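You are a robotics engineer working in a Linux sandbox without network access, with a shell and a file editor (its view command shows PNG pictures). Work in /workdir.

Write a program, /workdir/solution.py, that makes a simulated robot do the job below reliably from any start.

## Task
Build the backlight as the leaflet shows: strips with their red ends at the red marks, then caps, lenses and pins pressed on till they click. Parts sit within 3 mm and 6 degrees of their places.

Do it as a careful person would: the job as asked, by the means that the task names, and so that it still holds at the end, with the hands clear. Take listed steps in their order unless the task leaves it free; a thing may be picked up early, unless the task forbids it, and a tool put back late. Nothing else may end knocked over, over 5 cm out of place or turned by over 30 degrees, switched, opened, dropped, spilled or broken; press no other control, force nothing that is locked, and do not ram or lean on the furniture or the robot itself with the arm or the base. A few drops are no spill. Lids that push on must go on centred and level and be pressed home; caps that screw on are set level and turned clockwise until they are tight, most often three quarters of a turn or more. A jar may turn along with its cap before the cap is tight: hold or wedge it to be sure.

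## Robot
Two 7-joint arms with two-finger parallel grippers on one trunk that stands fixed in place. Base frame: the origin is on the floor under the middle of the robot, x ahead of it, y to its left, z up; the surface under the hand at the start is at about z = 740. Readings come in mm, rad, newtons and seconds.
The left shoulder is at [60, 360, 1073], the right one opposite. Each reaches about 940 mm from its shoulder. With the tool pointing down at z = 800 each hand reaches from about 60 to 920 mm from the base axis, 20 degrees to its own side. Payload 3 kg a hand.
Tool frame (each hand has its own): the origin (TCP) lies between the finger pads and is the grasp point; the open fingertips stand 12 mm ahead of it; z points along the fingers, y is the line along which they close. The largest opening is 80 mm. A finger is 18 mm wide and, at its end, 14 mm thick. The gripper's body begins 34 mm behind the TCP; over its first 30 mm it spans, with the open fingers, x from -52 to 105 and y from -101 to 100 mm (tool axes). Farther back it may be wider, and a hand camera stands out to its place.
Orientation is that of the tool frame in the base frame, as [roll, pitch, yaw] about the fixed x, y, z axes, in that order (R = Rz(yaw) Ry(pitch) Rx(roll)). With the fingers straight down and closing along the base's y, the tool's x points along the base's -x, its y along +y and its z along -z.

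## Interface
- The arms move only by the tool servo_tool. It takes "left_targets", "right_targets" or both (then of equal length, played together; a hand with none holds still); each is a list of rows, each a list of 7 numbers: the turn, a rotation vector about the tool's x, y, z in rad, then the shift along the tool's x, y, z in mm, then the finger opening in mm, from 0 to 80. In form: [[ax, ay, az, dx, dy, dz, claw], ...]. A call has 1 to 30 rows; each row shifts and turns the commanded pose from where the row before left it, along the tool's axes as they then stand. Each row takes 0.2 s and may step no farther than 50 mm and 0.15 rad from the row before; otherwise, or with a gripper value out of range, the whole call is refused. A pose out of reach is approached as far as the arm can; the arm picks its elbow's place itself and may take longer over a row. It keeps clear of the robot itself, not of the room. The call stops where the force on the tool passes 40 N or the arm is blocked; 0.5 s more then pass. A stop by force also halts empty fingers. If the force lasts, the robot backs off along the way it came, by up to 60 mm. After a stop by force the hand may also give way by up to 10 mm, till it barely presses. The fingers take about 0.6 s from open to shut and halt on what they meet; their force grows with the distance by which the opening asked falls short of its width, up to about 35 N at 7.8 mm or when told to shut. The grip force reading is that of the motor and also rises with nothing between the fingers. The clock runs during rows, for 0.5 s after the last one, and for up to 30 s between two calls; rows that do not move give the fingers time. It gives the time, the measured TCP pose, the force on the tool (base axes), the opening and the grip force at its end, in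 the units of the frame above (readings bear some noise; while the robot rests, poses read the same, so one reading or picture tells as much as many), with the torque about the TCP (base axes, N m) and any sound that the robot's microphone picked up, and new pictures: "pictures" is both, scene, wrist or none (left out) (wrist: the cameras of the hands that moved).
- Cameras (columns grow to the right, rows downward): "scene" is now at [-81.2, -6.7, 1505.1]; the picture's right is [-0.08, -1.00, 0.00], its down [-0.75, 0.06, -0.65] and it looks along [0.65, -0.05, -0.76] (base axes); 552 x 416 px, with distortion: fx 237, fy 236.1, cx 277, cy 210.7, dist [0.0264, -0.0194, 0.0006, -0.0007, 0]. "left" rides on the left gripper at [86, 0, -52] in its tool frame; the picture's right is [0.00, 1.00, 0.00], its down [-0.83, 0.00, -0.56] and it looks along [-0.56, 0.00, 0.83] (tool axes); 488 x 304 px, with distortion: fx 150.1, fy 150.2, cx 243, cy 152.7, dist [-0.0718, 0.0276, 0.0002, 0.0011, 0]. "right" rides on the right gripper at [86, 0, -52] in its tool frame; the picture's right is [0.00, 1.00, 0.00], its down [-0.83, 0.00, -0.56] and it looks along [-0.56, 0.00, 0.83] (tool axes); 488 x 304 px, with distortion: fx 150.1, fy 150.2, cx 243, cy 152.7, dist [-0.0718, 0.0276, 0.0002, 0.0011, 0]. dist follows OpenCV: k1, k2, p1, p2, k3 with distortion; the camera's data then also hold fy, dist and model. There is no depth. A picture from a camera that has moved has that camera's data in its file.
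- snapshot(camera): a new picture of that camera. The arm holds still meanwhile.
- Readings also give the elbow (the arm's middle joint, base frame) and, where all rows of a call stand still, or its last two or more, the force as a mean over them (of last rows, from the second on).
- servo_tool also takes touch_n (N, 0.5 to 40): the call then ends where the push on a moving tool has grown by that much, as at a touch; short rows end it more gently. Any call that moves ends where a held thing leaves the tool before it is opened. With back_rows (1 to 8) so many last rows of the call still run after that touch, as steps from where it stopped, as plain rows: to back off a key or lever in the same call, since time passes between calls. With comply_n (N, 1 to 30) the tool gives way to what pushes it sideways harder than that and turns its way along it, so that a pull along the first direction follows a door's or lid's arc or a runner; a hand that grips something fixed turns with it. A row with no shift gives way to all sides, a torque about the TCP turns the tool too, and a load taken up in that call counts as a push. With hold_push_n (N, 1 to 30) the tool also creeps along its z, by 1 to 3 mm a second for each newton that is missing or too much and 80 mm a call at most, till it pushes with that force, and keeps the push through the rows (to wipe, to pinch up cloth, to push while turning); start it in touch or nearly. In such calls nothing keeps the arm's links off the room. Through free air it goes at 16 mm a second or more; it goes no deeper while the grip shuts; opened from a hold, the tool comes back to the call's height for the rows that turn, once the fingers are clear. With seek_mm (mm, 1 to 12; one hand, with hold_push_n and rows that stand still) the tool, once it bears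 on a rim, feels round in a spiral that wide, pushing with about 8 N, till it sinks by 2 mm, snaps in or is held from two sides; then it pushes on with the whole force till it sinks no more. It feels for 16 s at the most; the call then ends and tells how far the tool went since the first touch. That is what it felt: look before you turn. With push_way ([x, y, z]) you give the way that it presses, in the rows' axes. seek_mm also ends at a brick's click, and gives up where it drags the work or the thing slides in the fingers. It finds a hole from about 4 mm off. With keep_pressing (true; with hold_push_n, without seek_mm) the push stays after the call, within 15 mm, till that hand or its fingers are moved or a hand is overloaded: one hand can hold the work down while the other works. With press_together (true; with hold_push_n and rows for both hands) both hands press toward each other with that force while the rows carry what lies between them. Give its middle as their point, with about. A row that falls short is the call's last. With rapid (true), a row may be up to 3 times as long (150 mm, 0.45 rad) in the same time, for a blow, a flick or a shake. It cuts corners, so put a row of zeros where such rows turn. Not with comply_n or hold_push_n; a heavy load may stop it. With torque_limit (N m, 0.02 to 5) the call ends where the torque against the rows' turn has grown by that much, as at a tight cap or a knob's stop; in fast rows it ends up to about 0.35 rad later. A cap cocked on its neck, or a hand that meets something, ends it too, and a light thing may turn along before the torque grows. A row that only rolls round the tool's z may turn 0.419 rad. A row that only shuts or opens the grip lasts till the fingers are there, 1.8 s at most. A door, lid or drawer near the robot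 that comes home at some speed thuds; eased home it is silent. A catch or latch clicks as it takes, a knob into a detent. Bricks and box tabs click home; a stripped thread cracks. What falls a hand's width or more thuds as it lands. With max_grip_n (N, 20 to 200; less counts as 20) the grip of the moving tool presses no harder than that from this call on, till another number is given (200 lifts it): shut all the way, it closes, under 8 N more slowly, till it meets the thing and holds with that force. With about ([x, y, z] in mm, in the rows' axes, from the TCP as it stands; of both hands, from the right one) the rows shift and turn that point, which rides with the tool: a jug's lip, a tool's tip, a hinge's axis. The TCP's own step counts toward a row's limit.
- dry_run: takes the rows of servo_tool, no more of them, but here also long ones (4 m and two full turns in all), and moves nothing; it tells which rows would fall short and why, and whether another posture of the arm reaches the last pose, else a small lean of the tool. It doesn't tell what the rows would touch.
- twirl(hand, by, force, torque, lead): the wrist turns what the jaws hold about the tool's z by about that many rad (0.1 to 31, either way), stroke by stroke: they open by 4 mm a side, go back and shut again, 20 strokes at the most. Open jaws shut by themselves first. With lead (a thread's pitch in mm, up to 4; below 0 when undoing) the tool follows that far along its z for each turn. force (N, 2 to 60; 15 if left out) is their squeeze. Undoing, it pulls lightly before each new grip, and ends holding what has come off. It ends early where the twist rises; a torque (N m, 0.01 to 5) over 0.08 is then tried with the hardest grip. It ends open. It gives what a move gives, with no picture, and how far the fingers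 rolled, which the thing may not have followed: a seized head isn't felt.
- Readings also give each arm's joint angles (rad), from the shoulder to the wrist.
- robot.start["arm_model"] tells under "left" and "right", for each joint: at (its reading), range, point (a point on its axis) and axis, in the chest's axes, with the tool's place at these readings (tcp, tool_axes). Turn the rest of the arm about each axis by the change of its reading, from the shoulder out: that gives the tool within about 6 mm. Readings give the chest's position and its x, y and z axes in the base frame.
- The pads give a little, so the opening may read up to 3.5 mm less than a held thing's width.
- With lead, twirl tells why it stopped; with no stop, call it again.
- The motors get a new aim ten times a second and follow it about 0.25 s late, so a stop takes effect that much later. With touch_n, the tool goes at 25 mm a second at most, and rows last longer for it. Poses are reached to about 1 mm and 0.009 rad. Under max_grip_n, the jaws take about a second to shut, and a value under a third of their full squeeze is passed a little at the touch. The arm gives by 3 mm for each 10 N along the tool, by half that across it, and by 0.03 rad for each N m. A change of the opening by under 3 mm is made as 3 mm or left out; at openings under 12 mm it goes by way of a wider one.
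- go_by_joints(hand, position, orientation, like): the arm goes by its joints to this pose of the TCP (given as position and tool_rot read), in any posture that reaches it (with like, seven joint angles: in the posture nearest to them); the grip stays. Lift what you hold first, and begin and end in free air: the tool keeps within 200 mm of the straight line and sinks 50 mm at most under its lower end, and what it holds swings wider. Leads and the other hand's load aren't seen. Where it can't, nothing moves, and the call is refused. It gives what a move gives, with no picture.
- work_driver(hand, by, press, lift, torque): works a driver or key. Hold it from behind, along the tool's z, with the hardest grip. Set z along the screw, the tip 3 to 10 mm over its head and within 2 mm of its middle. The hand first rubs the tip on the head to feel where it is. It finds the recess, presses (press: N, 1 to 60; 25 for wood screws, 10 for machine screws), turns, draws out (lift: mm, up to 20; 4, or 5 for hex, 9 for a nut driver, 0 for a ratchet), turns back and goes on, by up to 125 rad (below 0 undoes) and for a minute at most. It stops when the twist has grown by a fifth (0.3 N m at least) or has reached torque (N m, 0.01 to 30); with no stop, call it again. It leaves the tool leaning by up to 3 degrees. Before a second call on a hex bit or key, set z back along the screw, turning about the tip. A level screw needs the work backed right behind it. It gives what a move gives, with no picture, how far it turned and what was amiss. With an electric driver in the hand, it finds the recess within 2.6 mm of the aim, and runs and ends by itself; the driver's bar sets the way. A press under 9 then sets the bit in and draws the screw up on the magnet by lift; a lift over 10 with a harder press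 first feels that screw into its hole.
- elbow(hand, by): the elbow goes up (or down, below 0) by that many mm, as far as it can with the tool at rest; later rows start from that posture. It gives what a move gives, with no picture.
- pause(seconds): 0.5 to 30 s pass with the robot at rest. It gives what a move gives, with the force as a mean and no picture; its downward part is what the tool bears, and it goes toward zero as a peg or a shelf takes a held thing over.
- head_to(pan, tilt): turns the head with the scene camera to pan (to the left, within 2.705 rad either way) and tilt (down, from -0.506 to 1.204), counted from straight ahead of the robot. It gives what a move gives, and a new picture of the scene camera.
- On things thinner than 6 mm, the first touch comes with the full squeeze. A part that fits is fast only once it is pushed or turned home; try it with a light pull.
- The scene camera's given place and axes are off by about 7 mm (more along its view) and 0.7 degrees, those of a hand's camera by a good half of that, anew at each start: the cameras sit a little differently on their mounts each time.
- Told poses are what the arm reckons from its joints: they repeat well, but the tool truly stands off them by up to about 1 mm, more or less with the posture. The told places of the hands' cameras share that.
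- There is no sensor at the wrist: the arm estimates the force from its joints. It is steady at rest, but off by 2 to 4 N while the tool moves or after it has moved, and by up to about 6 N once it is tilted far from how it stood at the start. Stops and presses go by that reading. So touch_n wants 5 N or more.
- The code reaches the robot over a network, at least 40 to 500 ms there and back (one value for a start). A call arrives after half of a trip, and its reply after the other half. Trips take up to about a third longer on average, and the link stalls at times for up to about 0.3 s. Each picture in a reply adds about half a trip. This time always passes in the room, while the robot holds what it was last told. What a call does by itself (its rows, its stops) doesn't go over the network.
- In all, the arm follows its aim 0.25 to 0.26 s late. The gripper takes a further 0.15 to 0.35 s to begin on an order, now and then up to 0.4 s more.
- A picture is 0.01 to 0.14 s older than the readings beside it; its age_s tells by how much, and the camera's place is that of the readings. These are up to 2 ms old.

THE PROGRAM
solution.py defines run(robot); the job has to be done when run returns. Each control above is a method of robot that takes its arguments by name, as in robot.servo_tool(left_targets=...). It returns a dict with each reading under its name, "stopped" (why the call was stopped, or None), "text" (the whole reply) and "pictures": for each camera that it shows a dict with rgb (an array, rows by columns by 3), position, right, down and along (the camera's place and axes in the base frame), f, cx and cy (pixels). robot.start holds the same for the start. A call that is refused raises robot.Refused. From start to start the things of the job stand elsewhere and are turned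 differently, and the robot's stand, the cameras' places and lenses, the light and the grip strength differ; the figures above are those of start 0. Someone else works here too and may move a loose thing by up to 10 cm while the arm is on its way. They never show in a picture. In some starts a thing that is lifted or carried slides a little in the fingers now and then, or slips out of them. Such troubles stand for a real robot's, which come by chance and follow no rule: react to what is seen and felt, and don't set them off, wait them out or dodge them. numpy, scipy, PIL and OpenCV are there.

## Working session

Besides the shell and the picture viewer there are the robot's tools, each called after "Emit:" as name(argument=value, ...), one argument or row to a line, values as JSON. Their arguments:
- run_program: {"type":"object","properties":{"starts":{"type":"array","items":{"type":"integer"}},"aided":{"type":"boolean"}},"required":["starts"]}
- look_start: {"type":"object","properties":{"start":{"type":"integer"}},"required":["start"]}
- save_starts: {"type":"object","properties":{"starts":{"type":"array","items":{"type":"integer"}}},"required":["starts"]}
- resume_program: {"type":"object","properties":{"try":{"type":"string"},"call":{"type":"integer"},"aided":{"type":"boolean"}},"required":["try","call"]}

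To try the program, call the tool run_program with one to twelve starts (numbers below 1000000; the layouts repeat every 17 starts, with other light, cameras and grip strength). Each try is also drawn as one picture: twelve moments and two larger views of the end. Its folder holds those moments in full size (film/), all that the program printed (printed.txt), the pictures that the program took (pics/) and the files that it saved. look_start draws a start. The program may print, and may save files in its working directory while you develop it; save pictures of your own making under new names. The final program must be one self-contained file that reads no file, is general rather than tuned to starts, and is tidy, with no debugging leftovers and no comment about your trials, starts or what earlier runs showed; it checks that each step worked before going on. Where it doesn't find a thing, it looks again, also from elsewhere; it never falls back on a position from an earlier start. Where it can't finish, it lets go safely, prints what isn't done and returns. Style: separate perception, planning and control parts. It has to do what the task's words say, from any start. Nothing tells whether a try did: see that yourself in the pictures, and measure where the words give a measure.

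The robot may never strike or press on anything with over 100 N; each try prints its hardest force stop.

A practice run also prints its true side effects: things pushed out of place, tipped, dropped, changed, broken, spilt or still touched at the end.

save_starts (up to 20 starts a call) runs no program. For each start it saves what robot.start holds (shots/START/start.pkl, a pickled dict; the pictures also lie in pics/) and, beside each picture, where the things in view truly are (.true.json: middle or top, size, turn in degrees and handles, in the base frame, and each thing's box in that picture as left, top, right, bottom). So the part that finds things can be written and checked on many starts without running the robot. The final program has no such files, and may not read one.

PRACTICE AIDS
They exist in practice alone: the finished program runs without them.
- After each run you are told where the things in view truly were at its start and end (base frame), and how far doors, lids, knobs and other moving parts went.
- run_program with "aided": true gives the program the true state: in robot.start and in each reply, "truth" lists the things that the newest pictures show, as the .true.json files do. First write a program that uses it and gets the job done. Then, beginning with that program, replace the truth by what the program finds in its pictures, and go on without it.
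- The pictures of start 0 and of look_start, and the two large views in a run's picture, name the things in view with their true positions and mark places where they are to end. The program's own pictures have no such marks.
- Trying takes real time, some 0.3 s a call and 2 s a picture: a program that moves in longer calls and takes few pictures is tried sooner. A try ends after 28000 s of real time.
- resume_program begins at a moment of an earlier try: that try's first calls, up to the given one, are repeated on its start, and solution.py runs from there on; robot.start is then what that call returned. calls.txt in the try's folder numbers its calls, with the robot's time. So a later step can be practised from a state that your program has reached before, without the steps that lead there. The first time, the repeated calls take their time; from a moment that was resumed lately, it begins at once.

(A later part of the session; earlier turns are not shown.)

```bash
cd /workdir; cat src/b4_scene.py src/c1_reach.py src/c2_relief.py
```

```text
# =============================================================================
# Perception: what is known to be where
# =============================================================================

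class Relief:
    """The height of some things on the table, on a grid of 1 mm."""

    CORNER, SIZE = vec(100, -900), (1100, 1800)

    def __init__(self, table, pieces):
        """Each convex piece counts as high as its highest point."""
        self.heights = np.full(self.SIZE[::-1], table, np.float32)
        self.widened = {}
        for points in sorted(pieces, key=lambda piece: piece[:, 2].max()):
            hull = cv2.convexHull(np.round(points[:, :2] - self.CORNER).astype(np.int32))
            cv2.fillConvexPoly(self.heights, hull, max(table, float(points[:, 2].max())))

    def under(self, points, room=0):
        """The greatest height within room of each point."""
        if room not in self.widened:
            disc = cv2.getStructuringElement(cv2.MORPH_ELLIPSE if room < 8 else cv2.MORPH_RECT, (2 * room + 1,) * 2)
            self.widened[room] = cv2.dilate(self.heights, disc)
        cells = np.clip(np.round(points[..., :2] - self.CORNER), 0, vec(*self.SIZE) - 1).astype(int)
        return self.widened[room][cells[..., 1], cells[..., 0]]

    def clears(self, points, room, headroom):
        return bool((points[:, 2] - self.under(points, room)).min() >= headroom)


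@dataclass(eq=False)
class Seat:
    """A place in the chassis for a strip (kind None) or a part: where its origin belongs."""
    kind: Kind
    point: np.ndarray
    filled: bool = False

    def __str__(self):
        return f"{self.kind.name if self.kind else 'strip'} at ({self.point[0]:.0f}, {self.point[1]:.0f})"


class Scene:
    """The things on the table as last seen, and which seats are filled."""

    def __init__(self):
        self.table = NOMINAL_TABLE
        self.furniture, self.strips, self.parts = {}, [], []
        self.bare_table = self.table_edge = None
        self.seats = (
            [Seat(None, vec(0, y, LAID_STRIP_HEIGHT)) for y in RIB_ROWS]
            + [Seat(kind, vec(x, y, LAID_STRIP_HEIGHT + kind.half_height))
               for kind, xs in ((CAP, STRIP_HOLES), (LENS, DIODES)) for y in RIB_ROWS for x in xs]
            + [Seat(PIN, vec(x, y, SOCKET_HEIGHT + PIN.half_height)) for x, y in SOCKETS])

    @property
    def chassis(self):
        return self.furniture["chassis"]

    def open_seats(self, kind):
        return [seat for seat in self.seats if seat.kind is kind and not seat.filled]

    def loose(self, kind):
        return self.strips if kind is None else [part for part in self.parts if part.kind is kind]

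    def holes(self):
        """Where a pin can stand on its drum."""
        sockets = [self.chassis(seat.point) for seat in self.seats if seat.kind is PIN]
        return sockets + list(self.furniture["holder"](HOLDER_HOLES) if "holder" in self.furniture else [])

    def free_holes(self):
        return [hole for hole in self.holes() if not self.over_chassis(hole) and self.is_free(hole, PIN)]

    def is_free(self, point, kind, but=None):
        """Whether no loose part leaves too little room for one of that kind at a point."""
        return all(apart(point, part.centre) > part.kind.radius + kind.radius + 2.5
                   for part in self.parts if part is not but)

    def seat_under(self, part):
        """The open seat on which a part stands, or None."""
        return next((seat for seat in self.open_seats(part.kind)
                     if part.upright and apart(self.chassis(seat.point), part.centre) < 2.5), None)

    def forget(self, thing):
        self.strips = [strip for strip in self.strips if strip is not thing]
        self.parts = [part for part in self.parts if part is not thing]

    def pieces(self, without=None, parts=True):
        things = [(frame, PIECES[name]) for name, frame in self.furniture.items()]
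        things += [(self.chassis @ Frame(seat.point), seat.kind.pieces if seat.kind else STRIP_PIECES)
                   for seat in self.seats if seat.filled]
        things += [(strip, STRIP_PIECES) for strip in self.strips if strip is not without]
        things += [(part.frame, part.kind.pieces) for part in self.parts if parts and part is not without]
        return [frame(piece) for frame, pieces in things for piece in pieces]

    def ground(self):
        """What parts may rest on."""
        return Relief(self.table, self.pieces(parts=False))

    def survey(self, views):
        """Takes stock of everything from views that cover the table."""
        self.furniture.update(find_furniture(views, self.table))
        if "chassis" not in self.furniture:
            return
        if not any(seat.kind and seat.filled for seat in self.seats):
            self.sort_strips(find_strips(views, self.table))
        overview = Overview(views, self.table)
        green = cv2.medianBlur((overview.votes(is_table) > 0).astype(np.uint8), 7)
        inland = cv2.erode(green, np.ones((21, 21), np.uint8), borderValue=0) > 0
        self.bare_table = overview.points[::10, ::10][inland[::10, ::10]]
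        self.table_edge = cv2.convexHull(overview.points[inland][:, :2].astype(np.float32))
        unseen = [part for part in self.parts if not any(view.shows(part) for view in views)]
        self.parts = self.find_parts(views)
        self.parts += [part for part in unseen if all(apart(part.centre, other.centre) > 15 for other in self.parts)]

    def sort_strips(self, strips):
        """Tells the loose strips from those that still lie where they were laid."""
        laid = [seat for seat in self.seats if seat.kind is None and seat.filled]
        self.strips = [strip for strip in strips if all(self.strip_error(strip, seat) > 4.5 for seat in laid)]
        for seat in laid:
            seat.filled = any(self.strip_error(strip, seat) <= 4.5 for strip in strips)

    def strip_error(self, strip, seat):
        """How far a strip's holes are from the feet of a seat's studs."""
        holes = np.array([(x, 0, 0) for x in STRIP_HOLES])
        return abs(strip(holes) - self.chassis(seat.point + holes)).max()

    def buried(self, strip):
        """Whether some other loose strip lies over a strip's place."""
        others = [other(piece) for other in self.strips if other is not strip for piece in STRIP_PIECES]
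        face = strip(grid(np.arange(-STRIP_HALF[0], STRIP_HALF[0], 3), (-STRIP_HALF[1], 0, STRIP_HALF[1])))
        return bool((Relief(self.table, others).under(face) > face[..., 2] + 0.5).any())

    def over_chassis(self, points, margin=0.0):
        return (abs(self.chassis.inverse()(points)[..., :2]) < vec(*CHASSIS_HALF) + margin).all(-1)

    def inland(self, point):
        """How far a point lies from the table's edge."""
        return cv2.pointPolygonTest(self.table_edge, point[:2].tolist(), True) + 40

    def spots(self, view, ground):
        """Guesses at the blue and the pale parts in one view."""
        leaflet = [self.furniture["leaflet"](piece * (1, 1.1, 1)) for piece in PIECES["leaflet"]
                   if "leaflet" in self.furniture]
        pale = [self.chassis(slab(CHASSIS_HALF, WALL_HEIGHT))] + [
            strip(slab(vec(*STRIP_HALF) + 3, PLUG_HEIGHT)) for strip in self.strips]
        rays = view.rays
        heights = self.table + vec(0.5, 5, 10, 15, 19, 25, 60, 120, 190, 250)
        samples = np.array([view.at_height(rays, height) for height in heights if height < view.camera.origin[2]])
        free = view.sees(samples[0], border=1)
        for kind, test, screens in ((CAP, is_blue, leaflet), (LENS, is_pale, leaflet + pale)):
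            screened = (Relief(self.table, screens).under(samples, 2) > samples[..., 2]).any(0)
            for ray, pixels in view.blobs(test, rays, free & ~screened):
                path = view.at_height(ray, self.table + np.arange(40.0, 3, -1)[:, None])
                centre = path[np.argmax(path[:, 2] <= ground.under(path) + 5.5)]
                area = pixels * (np.linalg.norm(centre - view.camera.origin) / view.focal[0]) ** 2
                if pixels > 3 and 35 < area < 1500 and self.inland(centre) > 5:
                    yield Part(kind, centre)

    def strays(self, view):
        """Guesses at pale parts that have fallen into the chassis, as far as a view looks down into it."""
        eye = view.camera.origin
        if not self.open_seats(CAP) and self.over_chassis(eye, eye[2] - self.table):
            for spot in self.backdrop(view).spots():
                if self.over_chassis(spot, -6) and unit(eye - spot)[2] > 0.72:
                    yield Part(LENS, spot)

    def review(self, view, centre, radius):
        """Brings the loose parts round a point up to date."""
        def covered(part):
            return apart(part.centre, centre) < radius and view.shows(part)

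        found = self.find_parts([view], covered)
        self.parts = found + [part for part in self.parts if not covered(part)
                              and not any(self.shows_same(view, new, part) for new in found)]

    def find_parts(self, views, wanted=lambda guess: True):
        """The loose parts that the views show, each as told by the view that shows it best."""
        ground = self.ground()
        guesses = [(view, guess) for view in views for guess in (*self.spots(view, ground), *self.strays(view))
                   if wanted(guess)]
        guesses.sort(key=lambda pair: np.sum((pair[0].camera.origin - pair[1].centre) ** 2 * (3, 3, 1)))
        known = [Part(seat.kind, self.chassis(seat.point)) for seat in self.seats if seat.kind and seat.filled]
        parts = []
        for view, guess in guesses:
            if not any(self.shows_same(view, guess, other) for other in known + parts):
                part = self.settle(self.identify([view], guess, 7), ground)
                if part.quality > 0.52 and not any(self.shows_same(view, part, other) for other in known + parts):
                    parts.append(part)
        return parts

    def identify(self, views, guess, scope):
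        """What the views show within scope of a guess, as a sighting for each."""
        near = self.over_chassis(guess.centre, 20)
        return best_sightings([Patch(view, guess, scope, self.backdrop(view) if near else None) for view in views], guess)

    def backdrop(self, view):
        if view.backdrop is None:
            details = CHASSIS_DETAILS + [piece + seat.point for seat in self.seats if seat.filled
                                         for piece in (seat.kind.pieces if seat.kind else STRIP_DETAILS)]
            details += [block((STRIP_HOLES[1], STRIP_HALF[0] + 1), (y - STRIP_HALF[1], y + STRIP_HALF[1]),
                              LAID_STRIP_HEIGHT, FLOOR_HEIGHT) for y in RIB_ROWS if not self.open_seats(CAP)]
            view.backdrop = Backdrop(view, self.chassis_in(view) or self.chassis, details)
        return view.backdrop

    @staticmethod
    def shows_same(view, part, other):
        offset = np.cross(other.centre - part.centre, unit(part.centre - view.camera.origin))
        return (part.kind is CAP) == (other.kind is CAP) and np.linalg.norm(offset) < other.kind.radius + 6

    def settle(self, sightings, ground):
        """The part that the sightings show, at the height that suits what it rests on."""
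        part = sightings[0].part
        centre = triangulate(sightings, part.centre[2], 5.0)
        supports = np.unique(ground.under(centre + np.vstack([ring(3, 0, 8), ring(0, 0, 1)])))
        on_its_peg = part.kind is PIN and part.upright and all(apart(hole, centre) > 7 for hole in self.holes())
        height = min(supports + (-PEG_TIP[2] if on_its_peg else part.clearance), key=lambda z: abs(z - centre[2]))
        crossing = min(a.ray @ b.ray for a in sightings for b in sightings) < np.cos(20 * DEG)
        doubt = 5.0 if crossing and abs(height - centre[2]) > 3 else 0.6
        quality = np.mean([sighting.part.quality for sighting in sightings])
        return replace(part, centre=triangulate(sightings, height, doubt), quality=quality)

    def chassis_features(self, eye):
        """The outline of all that is fixed in the chassis by now."""
        laid = [seat.point for seat in self.seats if seat.kind is None and seat.filled]
        covers = [seat.point for seat in self.seats if seat.kind and seat.filled]
        bare_rows = [y for y in RIB_ROWS if all(point[1] != y for point in laid)]
        strip, rim = strip_outline(), rim_outline(eye)
        steep = unit(eye - rim.points)[:, 2] > 0.5
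        outline = Outline.join([chassis_outline(eye, bare_rows), rim.where(steep)]
                               + [over_the_wall(replace(strip, points=strip.points + point), eye) for point in laid])
        for point in covers:
            outline = outline.where(np.linalg.norm((outline.points - point)[:, :2], axis=1) > 7)
        return outline

    def chassis_in(self, view):
        """The chassis' frame as a view shows it, or None if it is not about where it was."""
        fits = []
        for shift in ((0, 0, 0), (5, 0, 0), (-5, 0, 0), (0, 5, 0), (0, -5, 0)):
            fits.append(fit_level([view], self.chassis_features, self.chassis @ Frame(shift), (2, 2, 0.7, 0.01),
                                  (6, 4, 2, 2)))
            if fits[-1][1].support > 0.8:
                break
        frame, fit = max(fits, key=lambda pair: pair[1].support)
        return frame if fit.support > 0.48 and fit.count > 24 else None

    def track_chassis(self, view):
        """Follows the chassis as it creeps; returns what chassis_in does."""
        frame = self.chassis_in(view)
        if frame:
            self.furniture["chassis"] = Frame.level((*frame.origin[:2], self.table), frame.yaw)
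        return frame

    def shows_filled(self, view, seat):
        """Whether a seat is seen to hold its part, or None if the view can't tell."""
        if seat.kind is None:
            strip = fit_strip([view], self.chassis @ Frame(seat.point), (2, 2, 3, 0.02, 0.03, 0.01))
            return strip is not None and self.strip_error(strip, seat) < 3
        top = self.chassis(seat.point + seat.kind.half_height * UP)
        if not view.sees(top + ring(12, 0, 6)).all():
            return None
        if seat.kind is CAP:
            return is_blue(view.colours(top + ring(2.5, 0, 8))).mean() > 0.7
        if seat.kind is PIN:
            return is_pale(view.colours(top + ring(4.5, 0, 12))).mean() > 0.5
        diode = self.chassis(seat.point + (DIODE_HEIGHT - LENS.half_height) * UP)
        return is_yellow(view.colours(diode + ring(1.2, 0, 8))).mean() < 0.3


# =============================================================================
# Planning
# =============================================================================

class Reach:
    """An arm's kinematics with the elbow up, as far as planning needs them."""

    UPPER_ARM, FOREARM, FOREARM_KINK = 326.6, 392.8, 12.1 * DEG
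    WRIST_TO_TCP, WRIST_OFFSET = 207.0, 88.0
    SPAN = (270.0, 711.0)
    ROLL = (-3.45, 1.88)

    def __init__(self, start, side):
        self.mirror = 1 if side == "left" else -1
        self.shoulder = vec(*start["chest position"]) + start["arm_model"][side]["point"][0]

    def outward(self, point):
        return bearing(point - self.shoulder)

    def swivel(self, tool, elbow):
        """How far the elbow has swung away from its highest place."""
        arm = unit(tool.origin - self.WRIST_TO_TCP * tool.axis - self.shoulder)
        aside = unit(np.cross(UP, arm))
        return abs(np.arctan2((elbow - self.shoulder) @ aside, (elbow - self.shoulder) @ np.cross(arm, aside)))

    def wound(self, point, yaw):
        """The winding of a yaw that the wrist can have at that point."""
        middle = self.outward(point) + self.mirror * sum(self.ROLL) / 2
        return middle + wrap(yaw - middle)

    def within(self, pose, farthest, nearest=0.0):
        """The pose moved toward the shoulder or away from it until it lies between those radii."""
        radius = apart(pose.position, self.shoulder)
        return pose.moved((np.clip(radius, nearest, farthest) - radius) * heading(self.outward(pose.position)))

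    def strain(self, pose, slack=0.0):
        """0 for an easy pose, rising toward the arm's limits, and infinite beyond them.

        The limits keep a margin, which a slack of 1 uses up.
        """
        tool = pose.frame
        flange = tool.origin - self.WRIST_TO_TCP * tool.axis - self.shoulder
        forearm = unit(flange)
        for _ in range(4):
            offset = unit(forearm - (forearm @ tool.axis) * tool.axis)
            wrist = flange - self.WRIST_OFFSET * offset
            span = np.linalg.norm(wrist)
            sag = np.arccos(np.clip((self.FOREARM ** 2 + span ** 2 - self.UPPER_ARM ** 2)
                                    / (2 * self.FOREARM * span), -1, 1))
            pitch = np.arcsin(wrist[2] / span) - sag - self.FOREARM_KINK
            forearm = np.cos(pitch) * heading(bearing(wrist)) + np.sin(pitch) * UP
        bend = np.arccos(forearm @ tool.axis)
        twist = abs(wrap(np.arctan2(offset @ np.cross(UP, heading(bearing(wrist))), offset @ heading(bearing(wrist)))))
        winding = pose.yaw - bearing(wrist)
        roll = self.mirror * (winding + wrap(np.arctan2(-offset @ tool.axes[:, 1], -offset @ tool.axes[:, 0]) - winding))
        if not (self.SPAN[0] - 10 * slack < span < self.SPAN[1] + 7 * slack
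                and self.ROLL[0] - 0.15 * slack < roll < self.ROLL[1] + 0.15 * slack
                and bend > (12 - 4 * slack) * DEG and twist < (82 + 6 * slack) * DEG):
            return np.inf
        return (max(0, span - 670) / 40) ** 2 + max(0, 30 * DEG - bend) / (10 * DEG) + max(0, twist - 1.0) / 0.3


def skin(low, high, spacing):
    """Points on the surface of a box."""
    axes = [np.linspace(a, b, int(np.ceil((b - a) / spacing)) + 1) for a, b in zip(low, high)]
    points = np.stack(np.meshgrid(*axes), -1).reshape(-1, 3)
    return points[((points == low) | (points == high)).any(1)]


@functools.lru_cache
def finger_points(opening):
    return np.vstack([skin(low, high, 2.0 if high[2] > 0 else 4.0) for low, high in finger_boxes(opening)])


BODY_POINTS = np.vstack(
    [skin(*PALM_BOX, 7.0), skin((-52, -22, -70), (-32, 22, -44.5), 6.0)]
    + [np.linspace((x, -23, z), (x, 23, z), 8) for a, b in zip(CAMERA_PROFILE, CAMERA_PROFILE[1:])
       for x, z in np.linspace(a, b, 6)]
    + [ring(62, z, 24) for z in range(-100, -300, -20)])


def tip_height(grip, lean):
    """How far the lowest corner of the fingertips lies above a point of the tool."""
    return (grip[2] - FINGER_TIP) * np.cos(lean) + grip[0] * np.sin(lean) - FINGER_HALF_WIDTH * abs(np.sin(lean))


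def pad_margin(points):
    """How far inside the pads' rim points of the tool lie."""
    return np.minimum(FINGER_HALF_WIDTH - abs(points[:, 0]), FINGER_TIP - points[:, 2])


def crowding(relief, pose, opening, width=None):
    """0 where the gripper has plenty of room, more where it has less, infinite where it would touch.

    With width, the fingers must also be free to shut that far.
    """
    tool = pose.frame
    if relief.clears(tool(BODY_POINTS), 7, 2.0) and (
            width is None or relief.clears(tool(finger_points(width + 2)), 0, 0.4)):
        fingers = tool(finger_points(opening))
        for penalty, room in ((0.0, 5), (1.0, 3), (2.5, 2), (5.0, 1)):
            if relief.clears(fingers, room, 0.4):
                return penalty
    return np.inf


def cheapest(candidates, further_cost):
    """The best of some (cost, item) pairs, where further_cost(item) is slow and never negative."""
    best = (np.inf, None)
    for cost, item in sorted(candidates, key=lambda pair: pair[0]):
        if cost >= best[0]:
            break
        best = min(best, (cost + further_cost(item), item), key=lambda pair: pair[0])
    return best
```

```bash
cd /workdir; cat src/c3_planner.py
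```

```text
@dataclass
class Transfer:
    """How a thing is taken, how the tool will lean at the put, and whether that is at a seat.

    hold is the thing's frame in the tool's; spare is how much deeper than pick
    the fingers should go if they find room.
    """
    side: str
    pick: Pose
    hold: Frame
    width: float
    opening: float
    put_lean: float
    seating: bool = True
    spare: float = 0.0


class Planner:
    """Chooses poses and routes that the arms can reach and that touch nothing."""

    YAWS = np.arange(0, 360, 15) * DEG
    LEAN_RANGE = (-50 * DEG, 35 * DEG)
    LEAN_OVER_HOLDER = 41 * DEG
    TRAVEL_HEIGHT = 46.0
    DETOUR_COST = 5.0
    PARKING = vec(380, 520, 220)
    STATIONS = ((690, 420), (660, 120), (420, 120), (430, 420))

    def __init__(self, scene, arms, without=None):
        self.scene, self.arms, self.without = scene, arms, without
        self.relief = Relief(scene.table, scene.pieces(without))
        self._hole_costs = {}

    def _turn_cost(self, side, yaw):
        pose = self.arms[side].pose
        return 0.2 * abs(yaw - pose.yaw) + (apart(pose.position, self.parking(side).position) < 20)

    def _pose(self, side, grip, target, yaw, lean):
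        return Pose.placing(grip, target, self.arms[side].reach.wound(target, yaw), lean)

    def _effort(self, side, pose, opening, width=None):
        reach = self.arms[side].reach
        strain = reach.strain(pose)
        across = (-reach.mirror * pose.frame([(0, 0, 0), (0, 0, -250)])[:, 1]).max()
        trespass = max(0.0, across - 120) / 100 + max(0.0, across - 280) / 20
        return strain + trespass + crowding(self.relief, pose, opening, width) if np.isfinite(strain) else strain

    # Ways and views

    def route(self, side, goal, load):
        """A safe way from where an arm stands to the goal, with load's points in its hand, or None."""
        arm = self.arms[side]
        points = np.vstack([BODY_POINTS, finger_points(round(arm.opening))[::3], load])

        def lifted(pose):
            return pose.raised(max(0.0, self.scene.table + self.TRAVEL_HEIGHT - pose.frame(points)[:, 2].min()))

        def safe(way):
            steps = [step for a, b in zip(way, way[1:]) for step in a.steps_to(b, 15, 0.1)]
            return all(arm.reach.strain(step, 1) < np.inf and self.relief.clears(step.frame(points), 6, 1.5)
                       for step in steps)

        ends = [lifted(arm.pose), lifted(goal)]
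        for radii, leaning, rise in itertools.product(((900,), (640,), (540, 500), (450,)), (1, 0), (0, 70, 160)):
            first, last = (arm.reach.within(end, *radii).raised(rise) for end in ends)
            vias = [first, lifted(replace(first, lean=leaning * first.lean)),
                    lifted(replace(last, lean=leaning * last.lean)), last]
            way = [ends[0], *vias, ends[1]]
            if safe(way):
                return way + [goal]
        return None

    def parking(self, side):
        """Where an arm is out of the other one's way."""
        return Pose(self.PARKING * (1, self.arms[side].reach.mirror, 1) + self.scene.table * UP, 0.0)

    def stations(self, side, turn):
        """Poses that overlook an arm's half of the table; each turn has other ones."""
        mirror = self.arms[side].reach.mirror
        shift, yaw = (55 * heading(2.4 * turn), 25 * DEG * np.sin(2 * turn)) if turn else (np.zeros(3), 0.0)
        poses = [self._pose(side, CAMERA, vec(x, mirror * y, self.scene.table + 280) + shift, mirror * yaw, -18 * DEG)
                 for x, y in self.STATIONS]
        choices = [[self.arms[side].reach.within(pose, radius) for radius in (900, 680, 640, 600)] for pose in poses]
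        usable = [[pose for pose in choice if self._effort(side, pose, 40) < np.inf] for choice in choices]
        return [choice[0] for choice in usable if choice]

    def look(self, side, target, distance, slant=0.0, yaws=YAWS):
        """The cost and the pose of a clear view of a point, from about that distance and angle off the vertical."""
        def ray(yaw, off):
            return heading(yaw) * np.sin(slant + off) - UP * np.cos(slant + off)

        def pose(yaw, off, aside, length):
            return self._pose(side, CAMERA, target - length * ray(yaw, off), yaw, slant + off + aside - CAMERA_TILT)

        def further_cost(choice):
            sight_line = target - np.arange(22, choice[3], 3)[:, None] * ray(*choice[:2])
            return self._effort(side, pose(*choice).raised(-12), 40) if self.relief.clears(sight_line, 3, 0) else np.inf

        candidates = [(self._turn_cost(side, self.arms[side].reach.wound(target, yaw)) + abs(off) / 8
                       + abs(aside - 12) / 20 + further * 4, (yaw, off * DEG, aside * DEG, distance * (1 + further)))
                      for yaw in yaws for off in (0, -12, 12, 24, 36) for aside in (0, 12, 24)
                      for further in (0, 0.2, 0.5)]
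        cost, choice = cheapest(candidates, further_cost)
        return cost, choice and pose(*choice)

    def calibration_looks(self, side):
        """Views of the chassis from several sides and distances."""
        chassis, reach = self.scene.chassis, self.arms[side].reach
        looks = [self.look(side, chassis((x, 0, FLOOR_HEIGHT)), distance, slant * DEG,
                           reach.outward(chassis.origin) + (reach.mirror * turn + vec(0, -15, 15)) * DEG)
                 for x, distance, slant, turn in ((0, 270, 4, 0), (-70, 170, 0, 45), (-70, 150, 24, 0),
                                                  (40, 170, 0, -30), (-60, 170, 0, -90))]
        return [pose for _, pose in looks if pose]

    def bench(self, near, room=45):
        """Free places on the table, each with a cost for its distance and for being close to the edge."""
        places = self.scene.bare_table * (1, 1, 0) + self.scene.table * UP
        places = places[self.relief.under(places, room) < self.scene.table + 1]
        return [(apart(place, near) / 120 + max(0, 120 - self.scene.inland(place)) / 40, place) for place in places]

    def probe(self, side):
        """A pose in which the shut fingertips would just touch a free place on the table, or None."""
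        reach = self.arms[side].reach
        poses = [(cost, Pose(place + FINGER_TIP * UP, reach.outward(place)))
                 for cost, place in self.bench(self.scene.chassis.origin, 60)]
        return cheapest(poses, lambda pose: self._effort(side, pose.raised(1), 0))[1]

    # Strips

    @staticmethod
    def _strip_grips():
        """The cost of each way of holding a strip, with its frame in the tool's, its width and the bite it lacks."""
        for turn, lean in itertools.product(vec(0, 180, 90, -90) * DEG, vec(0, -10, 10, -20, 20) * DEG):
            across = abs(np.sin(turn)) < 0.5
            if across:
                for offset, spare in itertools.product((0, -18, 18, -45, 45, -64, 64, -100, 100, 125), (0, 1.5, 3)):
                    tool = Pose(vec(offset, 0, 7.5 + spare), turn, lean)
                    yield (abs(lean) * 7 + abs(offset) / 30 + spare ** 2 * (0.6 + abs(offset) / 60),
                           tool.frame.inverse(), 2 * STRIP_HALF[1], spare)
            for spare in (0, 2):
                tool = Pose.placing(FINGER_TIP * UP, vec(PLUG[0], 0, 1 + spare + FINGER_HALF_WIDTH * abs(np.sin(lean))),
                                    turn, lean)
                yield (abs(lean) * 14 + 6 + spare, tool.frame.inverse(),
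                       2 * PLUG_HALF_WIDTH if across else PLUG_SPAN[1] - PLUG_SPAN[0], spare)

    def strip_transfer(self, strip):
        """The best way to take a strip, by its edges or its plug, that is to be laid on a bare rib, or None."""
        def further_cost(choice):
            side, hold, width, opening, _ = choice
            effort = self._effort(side, self.laying(side, hold, strip), opening, width)
            return effort + self.rib(side, hold, width)[0] if np.isfinite(effort) else effort

        _, choice = cheapest([(cost + gap_cost, (side, hold, width, width + 2 * gap, spare))
                              for side in self.arms for cost, hold, width, spare in self._strip_grips()
                              for gap_cost, gap in ((0, 7), (2, 3.5))], further_cost)
        if choice is None:
            return None
        side, hold, width, opening, spare = choice
        pick = self.laying(side, hold, strip)
        return Transfer(side, pick, hold, width, opening, pick.lean, spare=spare)

    def laying(self, side, hold, place):
        """The pose that brings a strip, held like that, to a place, as nearly as a level closing line allows."""
        tool = place @ hold.inverse()
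        pose = Pose.near(tool, self.arms[side].reach.wound(tool.origin, bearing(tool.axes[:, 1]) - np.pi / 2))
        grip = hold.inverse()(FINGER_TIP * UP) * (1, 0, 0)
        return Pose.placing(hold(grip), place(grip), pose.yaw, pose.lean)

    def rib(self, side, hold, width):
        """The cost of the best bare rib for a strip held like that, and its seat with the tool's pose.

        Far ribs come first, so that no strip is carried over a laid one.
        """
        chassis, rack = self.scene.chassis, self.scene.furniture.get("rack", self.scene.chassis)
        face = grid(np.arange(-STRIP_HALF[0], STRIP_HALF[0], 3), (-STRIP_HALF[1] - 2, STRIP_HALF[1] + 2), 0)
        seats = sorted((seat for seat in self.scene.open_seats(None)
                        if self.relief.clears(chassis(seat.point + face.reshape(-1, 3)), 0, 1)),
                       key=lambda seat: -apart(chassis(seat.point), rack.origin))
        candidates = [(0.5 * rank, (seat, self.laying(side, hold, chassis @ Frame(seat.point))))
                      for rank, seat in enumerate(seats)]
        return cheapest(candidates, lambda pair: 1.5 * self._effort(side, pair[1], width + 6, width))

    # Caps, lenses and pins

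    def part_transfer(self, part):
        """The best way to bring a part to a seat, or else one step nearer to that, or None.

        What lies in the chassis is hard to make out, so it is not seated straight away.
        """
        doubtful = part.upright and self.scene.over_chassis(part.centre)
        cost, transfer = (np.inf, None) if doubtful else self._transfer(part, True)
        if cost > self.DETOUR_COST:
            detour_cost, detour = self._transfer(part, False)
            if detour:
                detour_cost += self.place(detour.side, part, detour.hold, detour.put_lean)[0]
            if detour_cost + self.DETOUR_COST < cost:
                return detour
        return transfer

    def _handlings(self, part, advance):
        """The cost, yaw, pick lean and put lean of each way of handling a part.

        To advance is to seat an upright part, to stand up a lying one and to
        lay down an inverted one; else the part is only moved to a better place.
        """
        level = part.upright or part.inverted
        if part.upright or not advance:
            for yaw, lean in itertools.product(self.YAWS, (0, -10, 10, -20, 20, -30, 30)):
                skew = 0.0 if level else 3 * abs(np.sin(2 * yaw)) + 2 * abs(np.sin(yaw))
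                yield abs(lean) / 8 + skew, yaw + part.yaw * (not level), lean * DEG, lean * DEG
            return
        turns = (itertools.product(self.YAWS, (np.pi / 2, -np.pi / 2)) if level
                 else [(part.yaw, part.tilt), (part.yaw + np.pi, -part.tilt)])
        low, high = self.LEAN_RANGE
        for (yaw, turn), lean in itertools.product(turns, np.linspace(low, high, 18)):
            put_lean = np.clip(lean + turn, low, self.LEAN_OVER_HOLDER if part.kind is PIN else high)
            short = abs(lean + turn - put_lean) / DEG
            if short < (6 if part.kind is PIN else 11):
                yield short / 4 + abs(lean + put_lean) / (30 * DEG), yaw, lean, put_lean

    @staticmethod
    def _grips(part, yaw, lean, put_lean, seating):
        """The cost of some points of the tool at which a part's centre may be held, each with the width between the pads."""
        turn = Frame(axes=Pose(np.zeros(3), yaw, lean).frame.axes.T @ part.frame.axes)
        hoops = turn(part.kind.hoops)
        put = Part.at(part.kind, Pose(np.zeros(3), 0, put_lean).frame @ turn)
        grips = []
        for x in (0, -1.5, 1.5, -3, 3, -5, 5, -7, 7):
            points = hoops[abs(hoops[:, 0] + x) < FINGER_HALF_WIDTH + 1]
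            low, high = points[:, 1].min(), points[:, 1].max()
            contacts = [points[abs(points[:, 1] - extreme) < 0.13] for extreme in (low, high)]
            column = []
            for z in np.arange(6, 15, 0.5):
                grip = vec(x, -(low + high) / 2, z)
                bite = min(pad_margin(grip + contact).max() for contact in contacts)
                room = part.clearance + tip_height(grip, lean)
                drop = max(0.0, 0.5 - put.clearance - tip_height(grip, put_lean))
                if bite > 1.8 and room > (1.3 if seating else 0.45) and drop < 5:
                    column.append((0.6 * max(0, 5 + 1.5 * seating - bite) + 0.03 * x * x + 0.1 * abs(room - 3)
                                   + 0.6 * max(0, 1.5 - room) + 0.4 * drop, grip, round(high - low)))
            grips += [min(column, key=lambda entry: entry[0]), column[-1]] if column else []
        return grips

    def _transfer(self, part, advance):
        seating = advance and part.upright
        level = part.upright or part.inverted
        grips = functools.lru_cache(None)(lambda *angles: self._grips(part, *angles, seating))
        seat_cost = functools.lru_cache(None)(lambda side, lean, *grip: self.seat(side, part.kind, vec(*grip), lean)[0])
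        candidates = []
        for side, (cost, yaw, lean, put_lean) in itertools.product(self.arms, self._handlings(part, advance)):
            rough = self._pose(side, vec(0, 0, 10), part.centre, yaw, lean)
            if np.isfinite(self.arms[side].reach.strain(rough, 1)):
                if advance and part.kind is PIN and not seating:
                    cost += self._hole_cost(side, put_lean)
                candidates += [(cost + grip_cost + gap_cost + self._turn_cost(side, rough.yaw),
                                (side, yaw, lean, put_lean, grip, width, width + 2 * gap))
                               for grip_cost, grip, width in grips(0.0 if level else yaw, lean, put_lean)
                               for gap_cost, gap in ((0, 6), (1, 4), (3, 2.5))]

        def further_cost(choice):
            side, yaw, lean, put_lean, grip, width, opening = choice
            effort = self._effort(side, self._pose(side, grip, part.centre, yaw, lean), opening, width)
            return effort + seat_cost(side, put_lean, *grip) if seating and np.isfinite(effort) else effort

        cost, choice = cheapest(candidates, further_cost)
        if choice is None:
            return cost, None
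        side, yaw, lean, put_lean, grip, width, opening = choice
        pick = self._pose(side, grip, part.centre, yaw, lean)
        return cost, Transfer(side, pick, pick.frame.inverse() @ part.frame, width, opening, put_lean, seating)

    def drag(self, part):
        """How the shut fingertips, set on top of a part, can draw it into the open: the side and both poses, or None."""
        floor, top = part.centre[2] - part.clearance, part.centre + part.clearance * UP
        grip, hoops = (FINGER_TIP + 1 - part.clearance) * UP, part.frame(part.kind.hoops)
        yaws = self.scene.chassis.yaw + self.YAWS
        openings = [round(np.ptp(hoops @ heading(yaw + np.pi / 2))) + 14 for yaw in yaws[:12]]
        shifts = []
        for direction, length in itertools.product(yaws, (10, 18, 28, 40)):
            path = part.centre + np.arange(4, length + 1, 2)[:, None] * heading(direction)
            if self.relief.under(path, round(part.kind.radius - 2)).max() < floor + 2.5:
                room = min(crowding(self.relief, Pose.placing(grip, path[-1], yaw), opening)
                           for yaw, opening in zip(yaws, openings))
                shifts.append((min(room + length / 15, 12 - length / 15), path[-1] - part.centre))
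        touches = [(np.hypot(x, y) / 6, side, self._pose(side, vec(x, y, FINGER_TIP), top, yaw, 0.0))
                   for side in self.arms for yaw in yaws for x in (0, -5, 5, -9, 9) for y in (0, -9, 9, -14, 14)]
        touches = [(cost + self._effort(side, pose, 0), side, pose) for cost, side, pose in touches]
        candidates = [(cost + shift_cost, (side, pose, pose.moved(shift)))
                      for cost, side, pose in touches for shift_cost, shift in shifts]
        return cheapest(candidates, lambda choice: max(self._effort(choice[0], step, 0)
                                                       for step in choice[1].steps_to(choice[2], 6, 1)))[1]

    def _effort_over(self, side, place, yaw, lean):
        """A rough measure for handling a part at a place."""
        return self._effort(side, self._pose(side, FINGER_TIP * UP, place + 8 * UP, yaw, lean), 30)

    def _hole_cost(self, side, lean):
        if (side, lean) not in self._hole_costs:
            self._hole_costs[side, lean] = min((self._effort_over(side, hole, yaw, lean)
                                                for hole in self.scene.free_holes() for yaw in self.YAWS), default=np.inf)
        return self._hole_costs[side, lean]

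    def seat(self, side, kind, grip, lean, seats=None):
        """The cost of the best open seat for a part held like that, and that seat with the tool's pose."""
        chassis = self.scene.chassis
        seats = seats or [seat for seat in self.scene.open_seats(kind)
                          if self.scene.is_free(chassis(seat.point), kind, self.without)]
        candidates = []
        for seat, yaw in itertools.product(seats, self.YAWS):
            pose = self._pose(side, grip, chassis(seat.point), yaw, lean)
            poor_view = (abs(chassis.inverse()(pose.frame(CAMERA))[:2]) - (90, 50)).clip(0).sum() / 60
            candidates.append((poor_view + self._turn_cost(side, pose.yaw), (seat, pose)))
        return cheapest(candidates, lambda pair: 1.5 * self._effort(side, pair[1], round(2 * kind.radius + 8)))

    def over_seat(self, side, seat):
        """A pose with the fingertips on top of a seat's part, or None."""
        choices = [self.seat(side, seat.kind, (FINGER_TIP + seat.kind.half_height) * UP, lean * DEG, [seat])[1]
                   for lean in (0, 15, -15)]
        return next((choice[1] for choice in choices if choice), None)

    @staticmethod
    def pressing(pose, top):
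        """The pose, turned like another, in which the lowest edge of the fingertips touches a point."""
        edge = vec(np.clip(pose.lean / (5 * DEG), -1, 1) * (FINGER_HALF_WIDTH - 1), 0, FINGER_TIP)
        return Pose.placing(edge, top, pose.yaw, pose.lean)

    def place(self, side, part, hold, lean):
        """The cost of the place from which a part is best taken on, and that place with the tool's pose.

        An upright pin goes into a hole of the holder, all else onto the table.
        """
        put = Part.at(part.kind, Pose(np.zeros(3), 0, lean).frame @ hold)
        height = max(put.clearance, 0.5 - tip_height(hold.origin, lean))
        places = ([(0.0, hole) for hole in self.scene.free_holes()] if part.kind is PIN and put.upright
                  else self.bench(part.centre))
        low, high = self.LEAN_RANGE

        @functools.lru_cache(None)
        def onward_cost(taker, next_lean):
            if put.upright:
                return self.seat(taker, part.kind, vec(0, 0, 10), next_lean)[0]
            return self._hole_cost(taker, self.LEAN_OVER_HOLDER if next_lean < 0 else low) if part.kind is PIN else 0.0

        @functools.lru_cache(None)
        def next_cost(index, top_toward):
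            if put.upright:
                ways = itertools.product(self.YAWS[::3], (0.0, -10 * DEG))
            elif put.inverted:
                ways = itertools.product(self.YAWS[::3], (low, high))
            else:
                ways = [(top_toward, low), (top_toward + np.pi, high)]
            return min(onward_cost(taker, way[1]) + 2 * (taker != side) + self._effort_over(taker, places[index][1], *way)
                       for way in ways for taker in self.arms)

        def pose_at(index, yaw):
            pose = self._pose(side, hold.origin, places[index][1] + height * UP, yaw, lean)
            if part.kind is PIN and put.upright:
                return pose.moved((places[index][1] - (pose.frame @ hold)(PEG_TIP)) * (1, 1, 0))
            return pose

        def further_cost(choice):
            index, yaw = choice
            effort = self._effort(side, pose_at(index, yaw), 32)
            top_toward = 0.0 if put.upright or put.inverted else yaw + put.yaw
            return effort + next_cost(index, top_toward) if np.isfinite(effort) else effort

        cost, choice = cheapest([(cost + 0.5 * self._turn_cost(side, self.arms[side].reach.wound(place, yaw)), (index, yaw))
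                                 for index, (cost, place) in enumerate(places) for yaw in self.YAWS], further_cost)
        return cost, choice and (places[choice[0]][1], pose_at(*choice))
```

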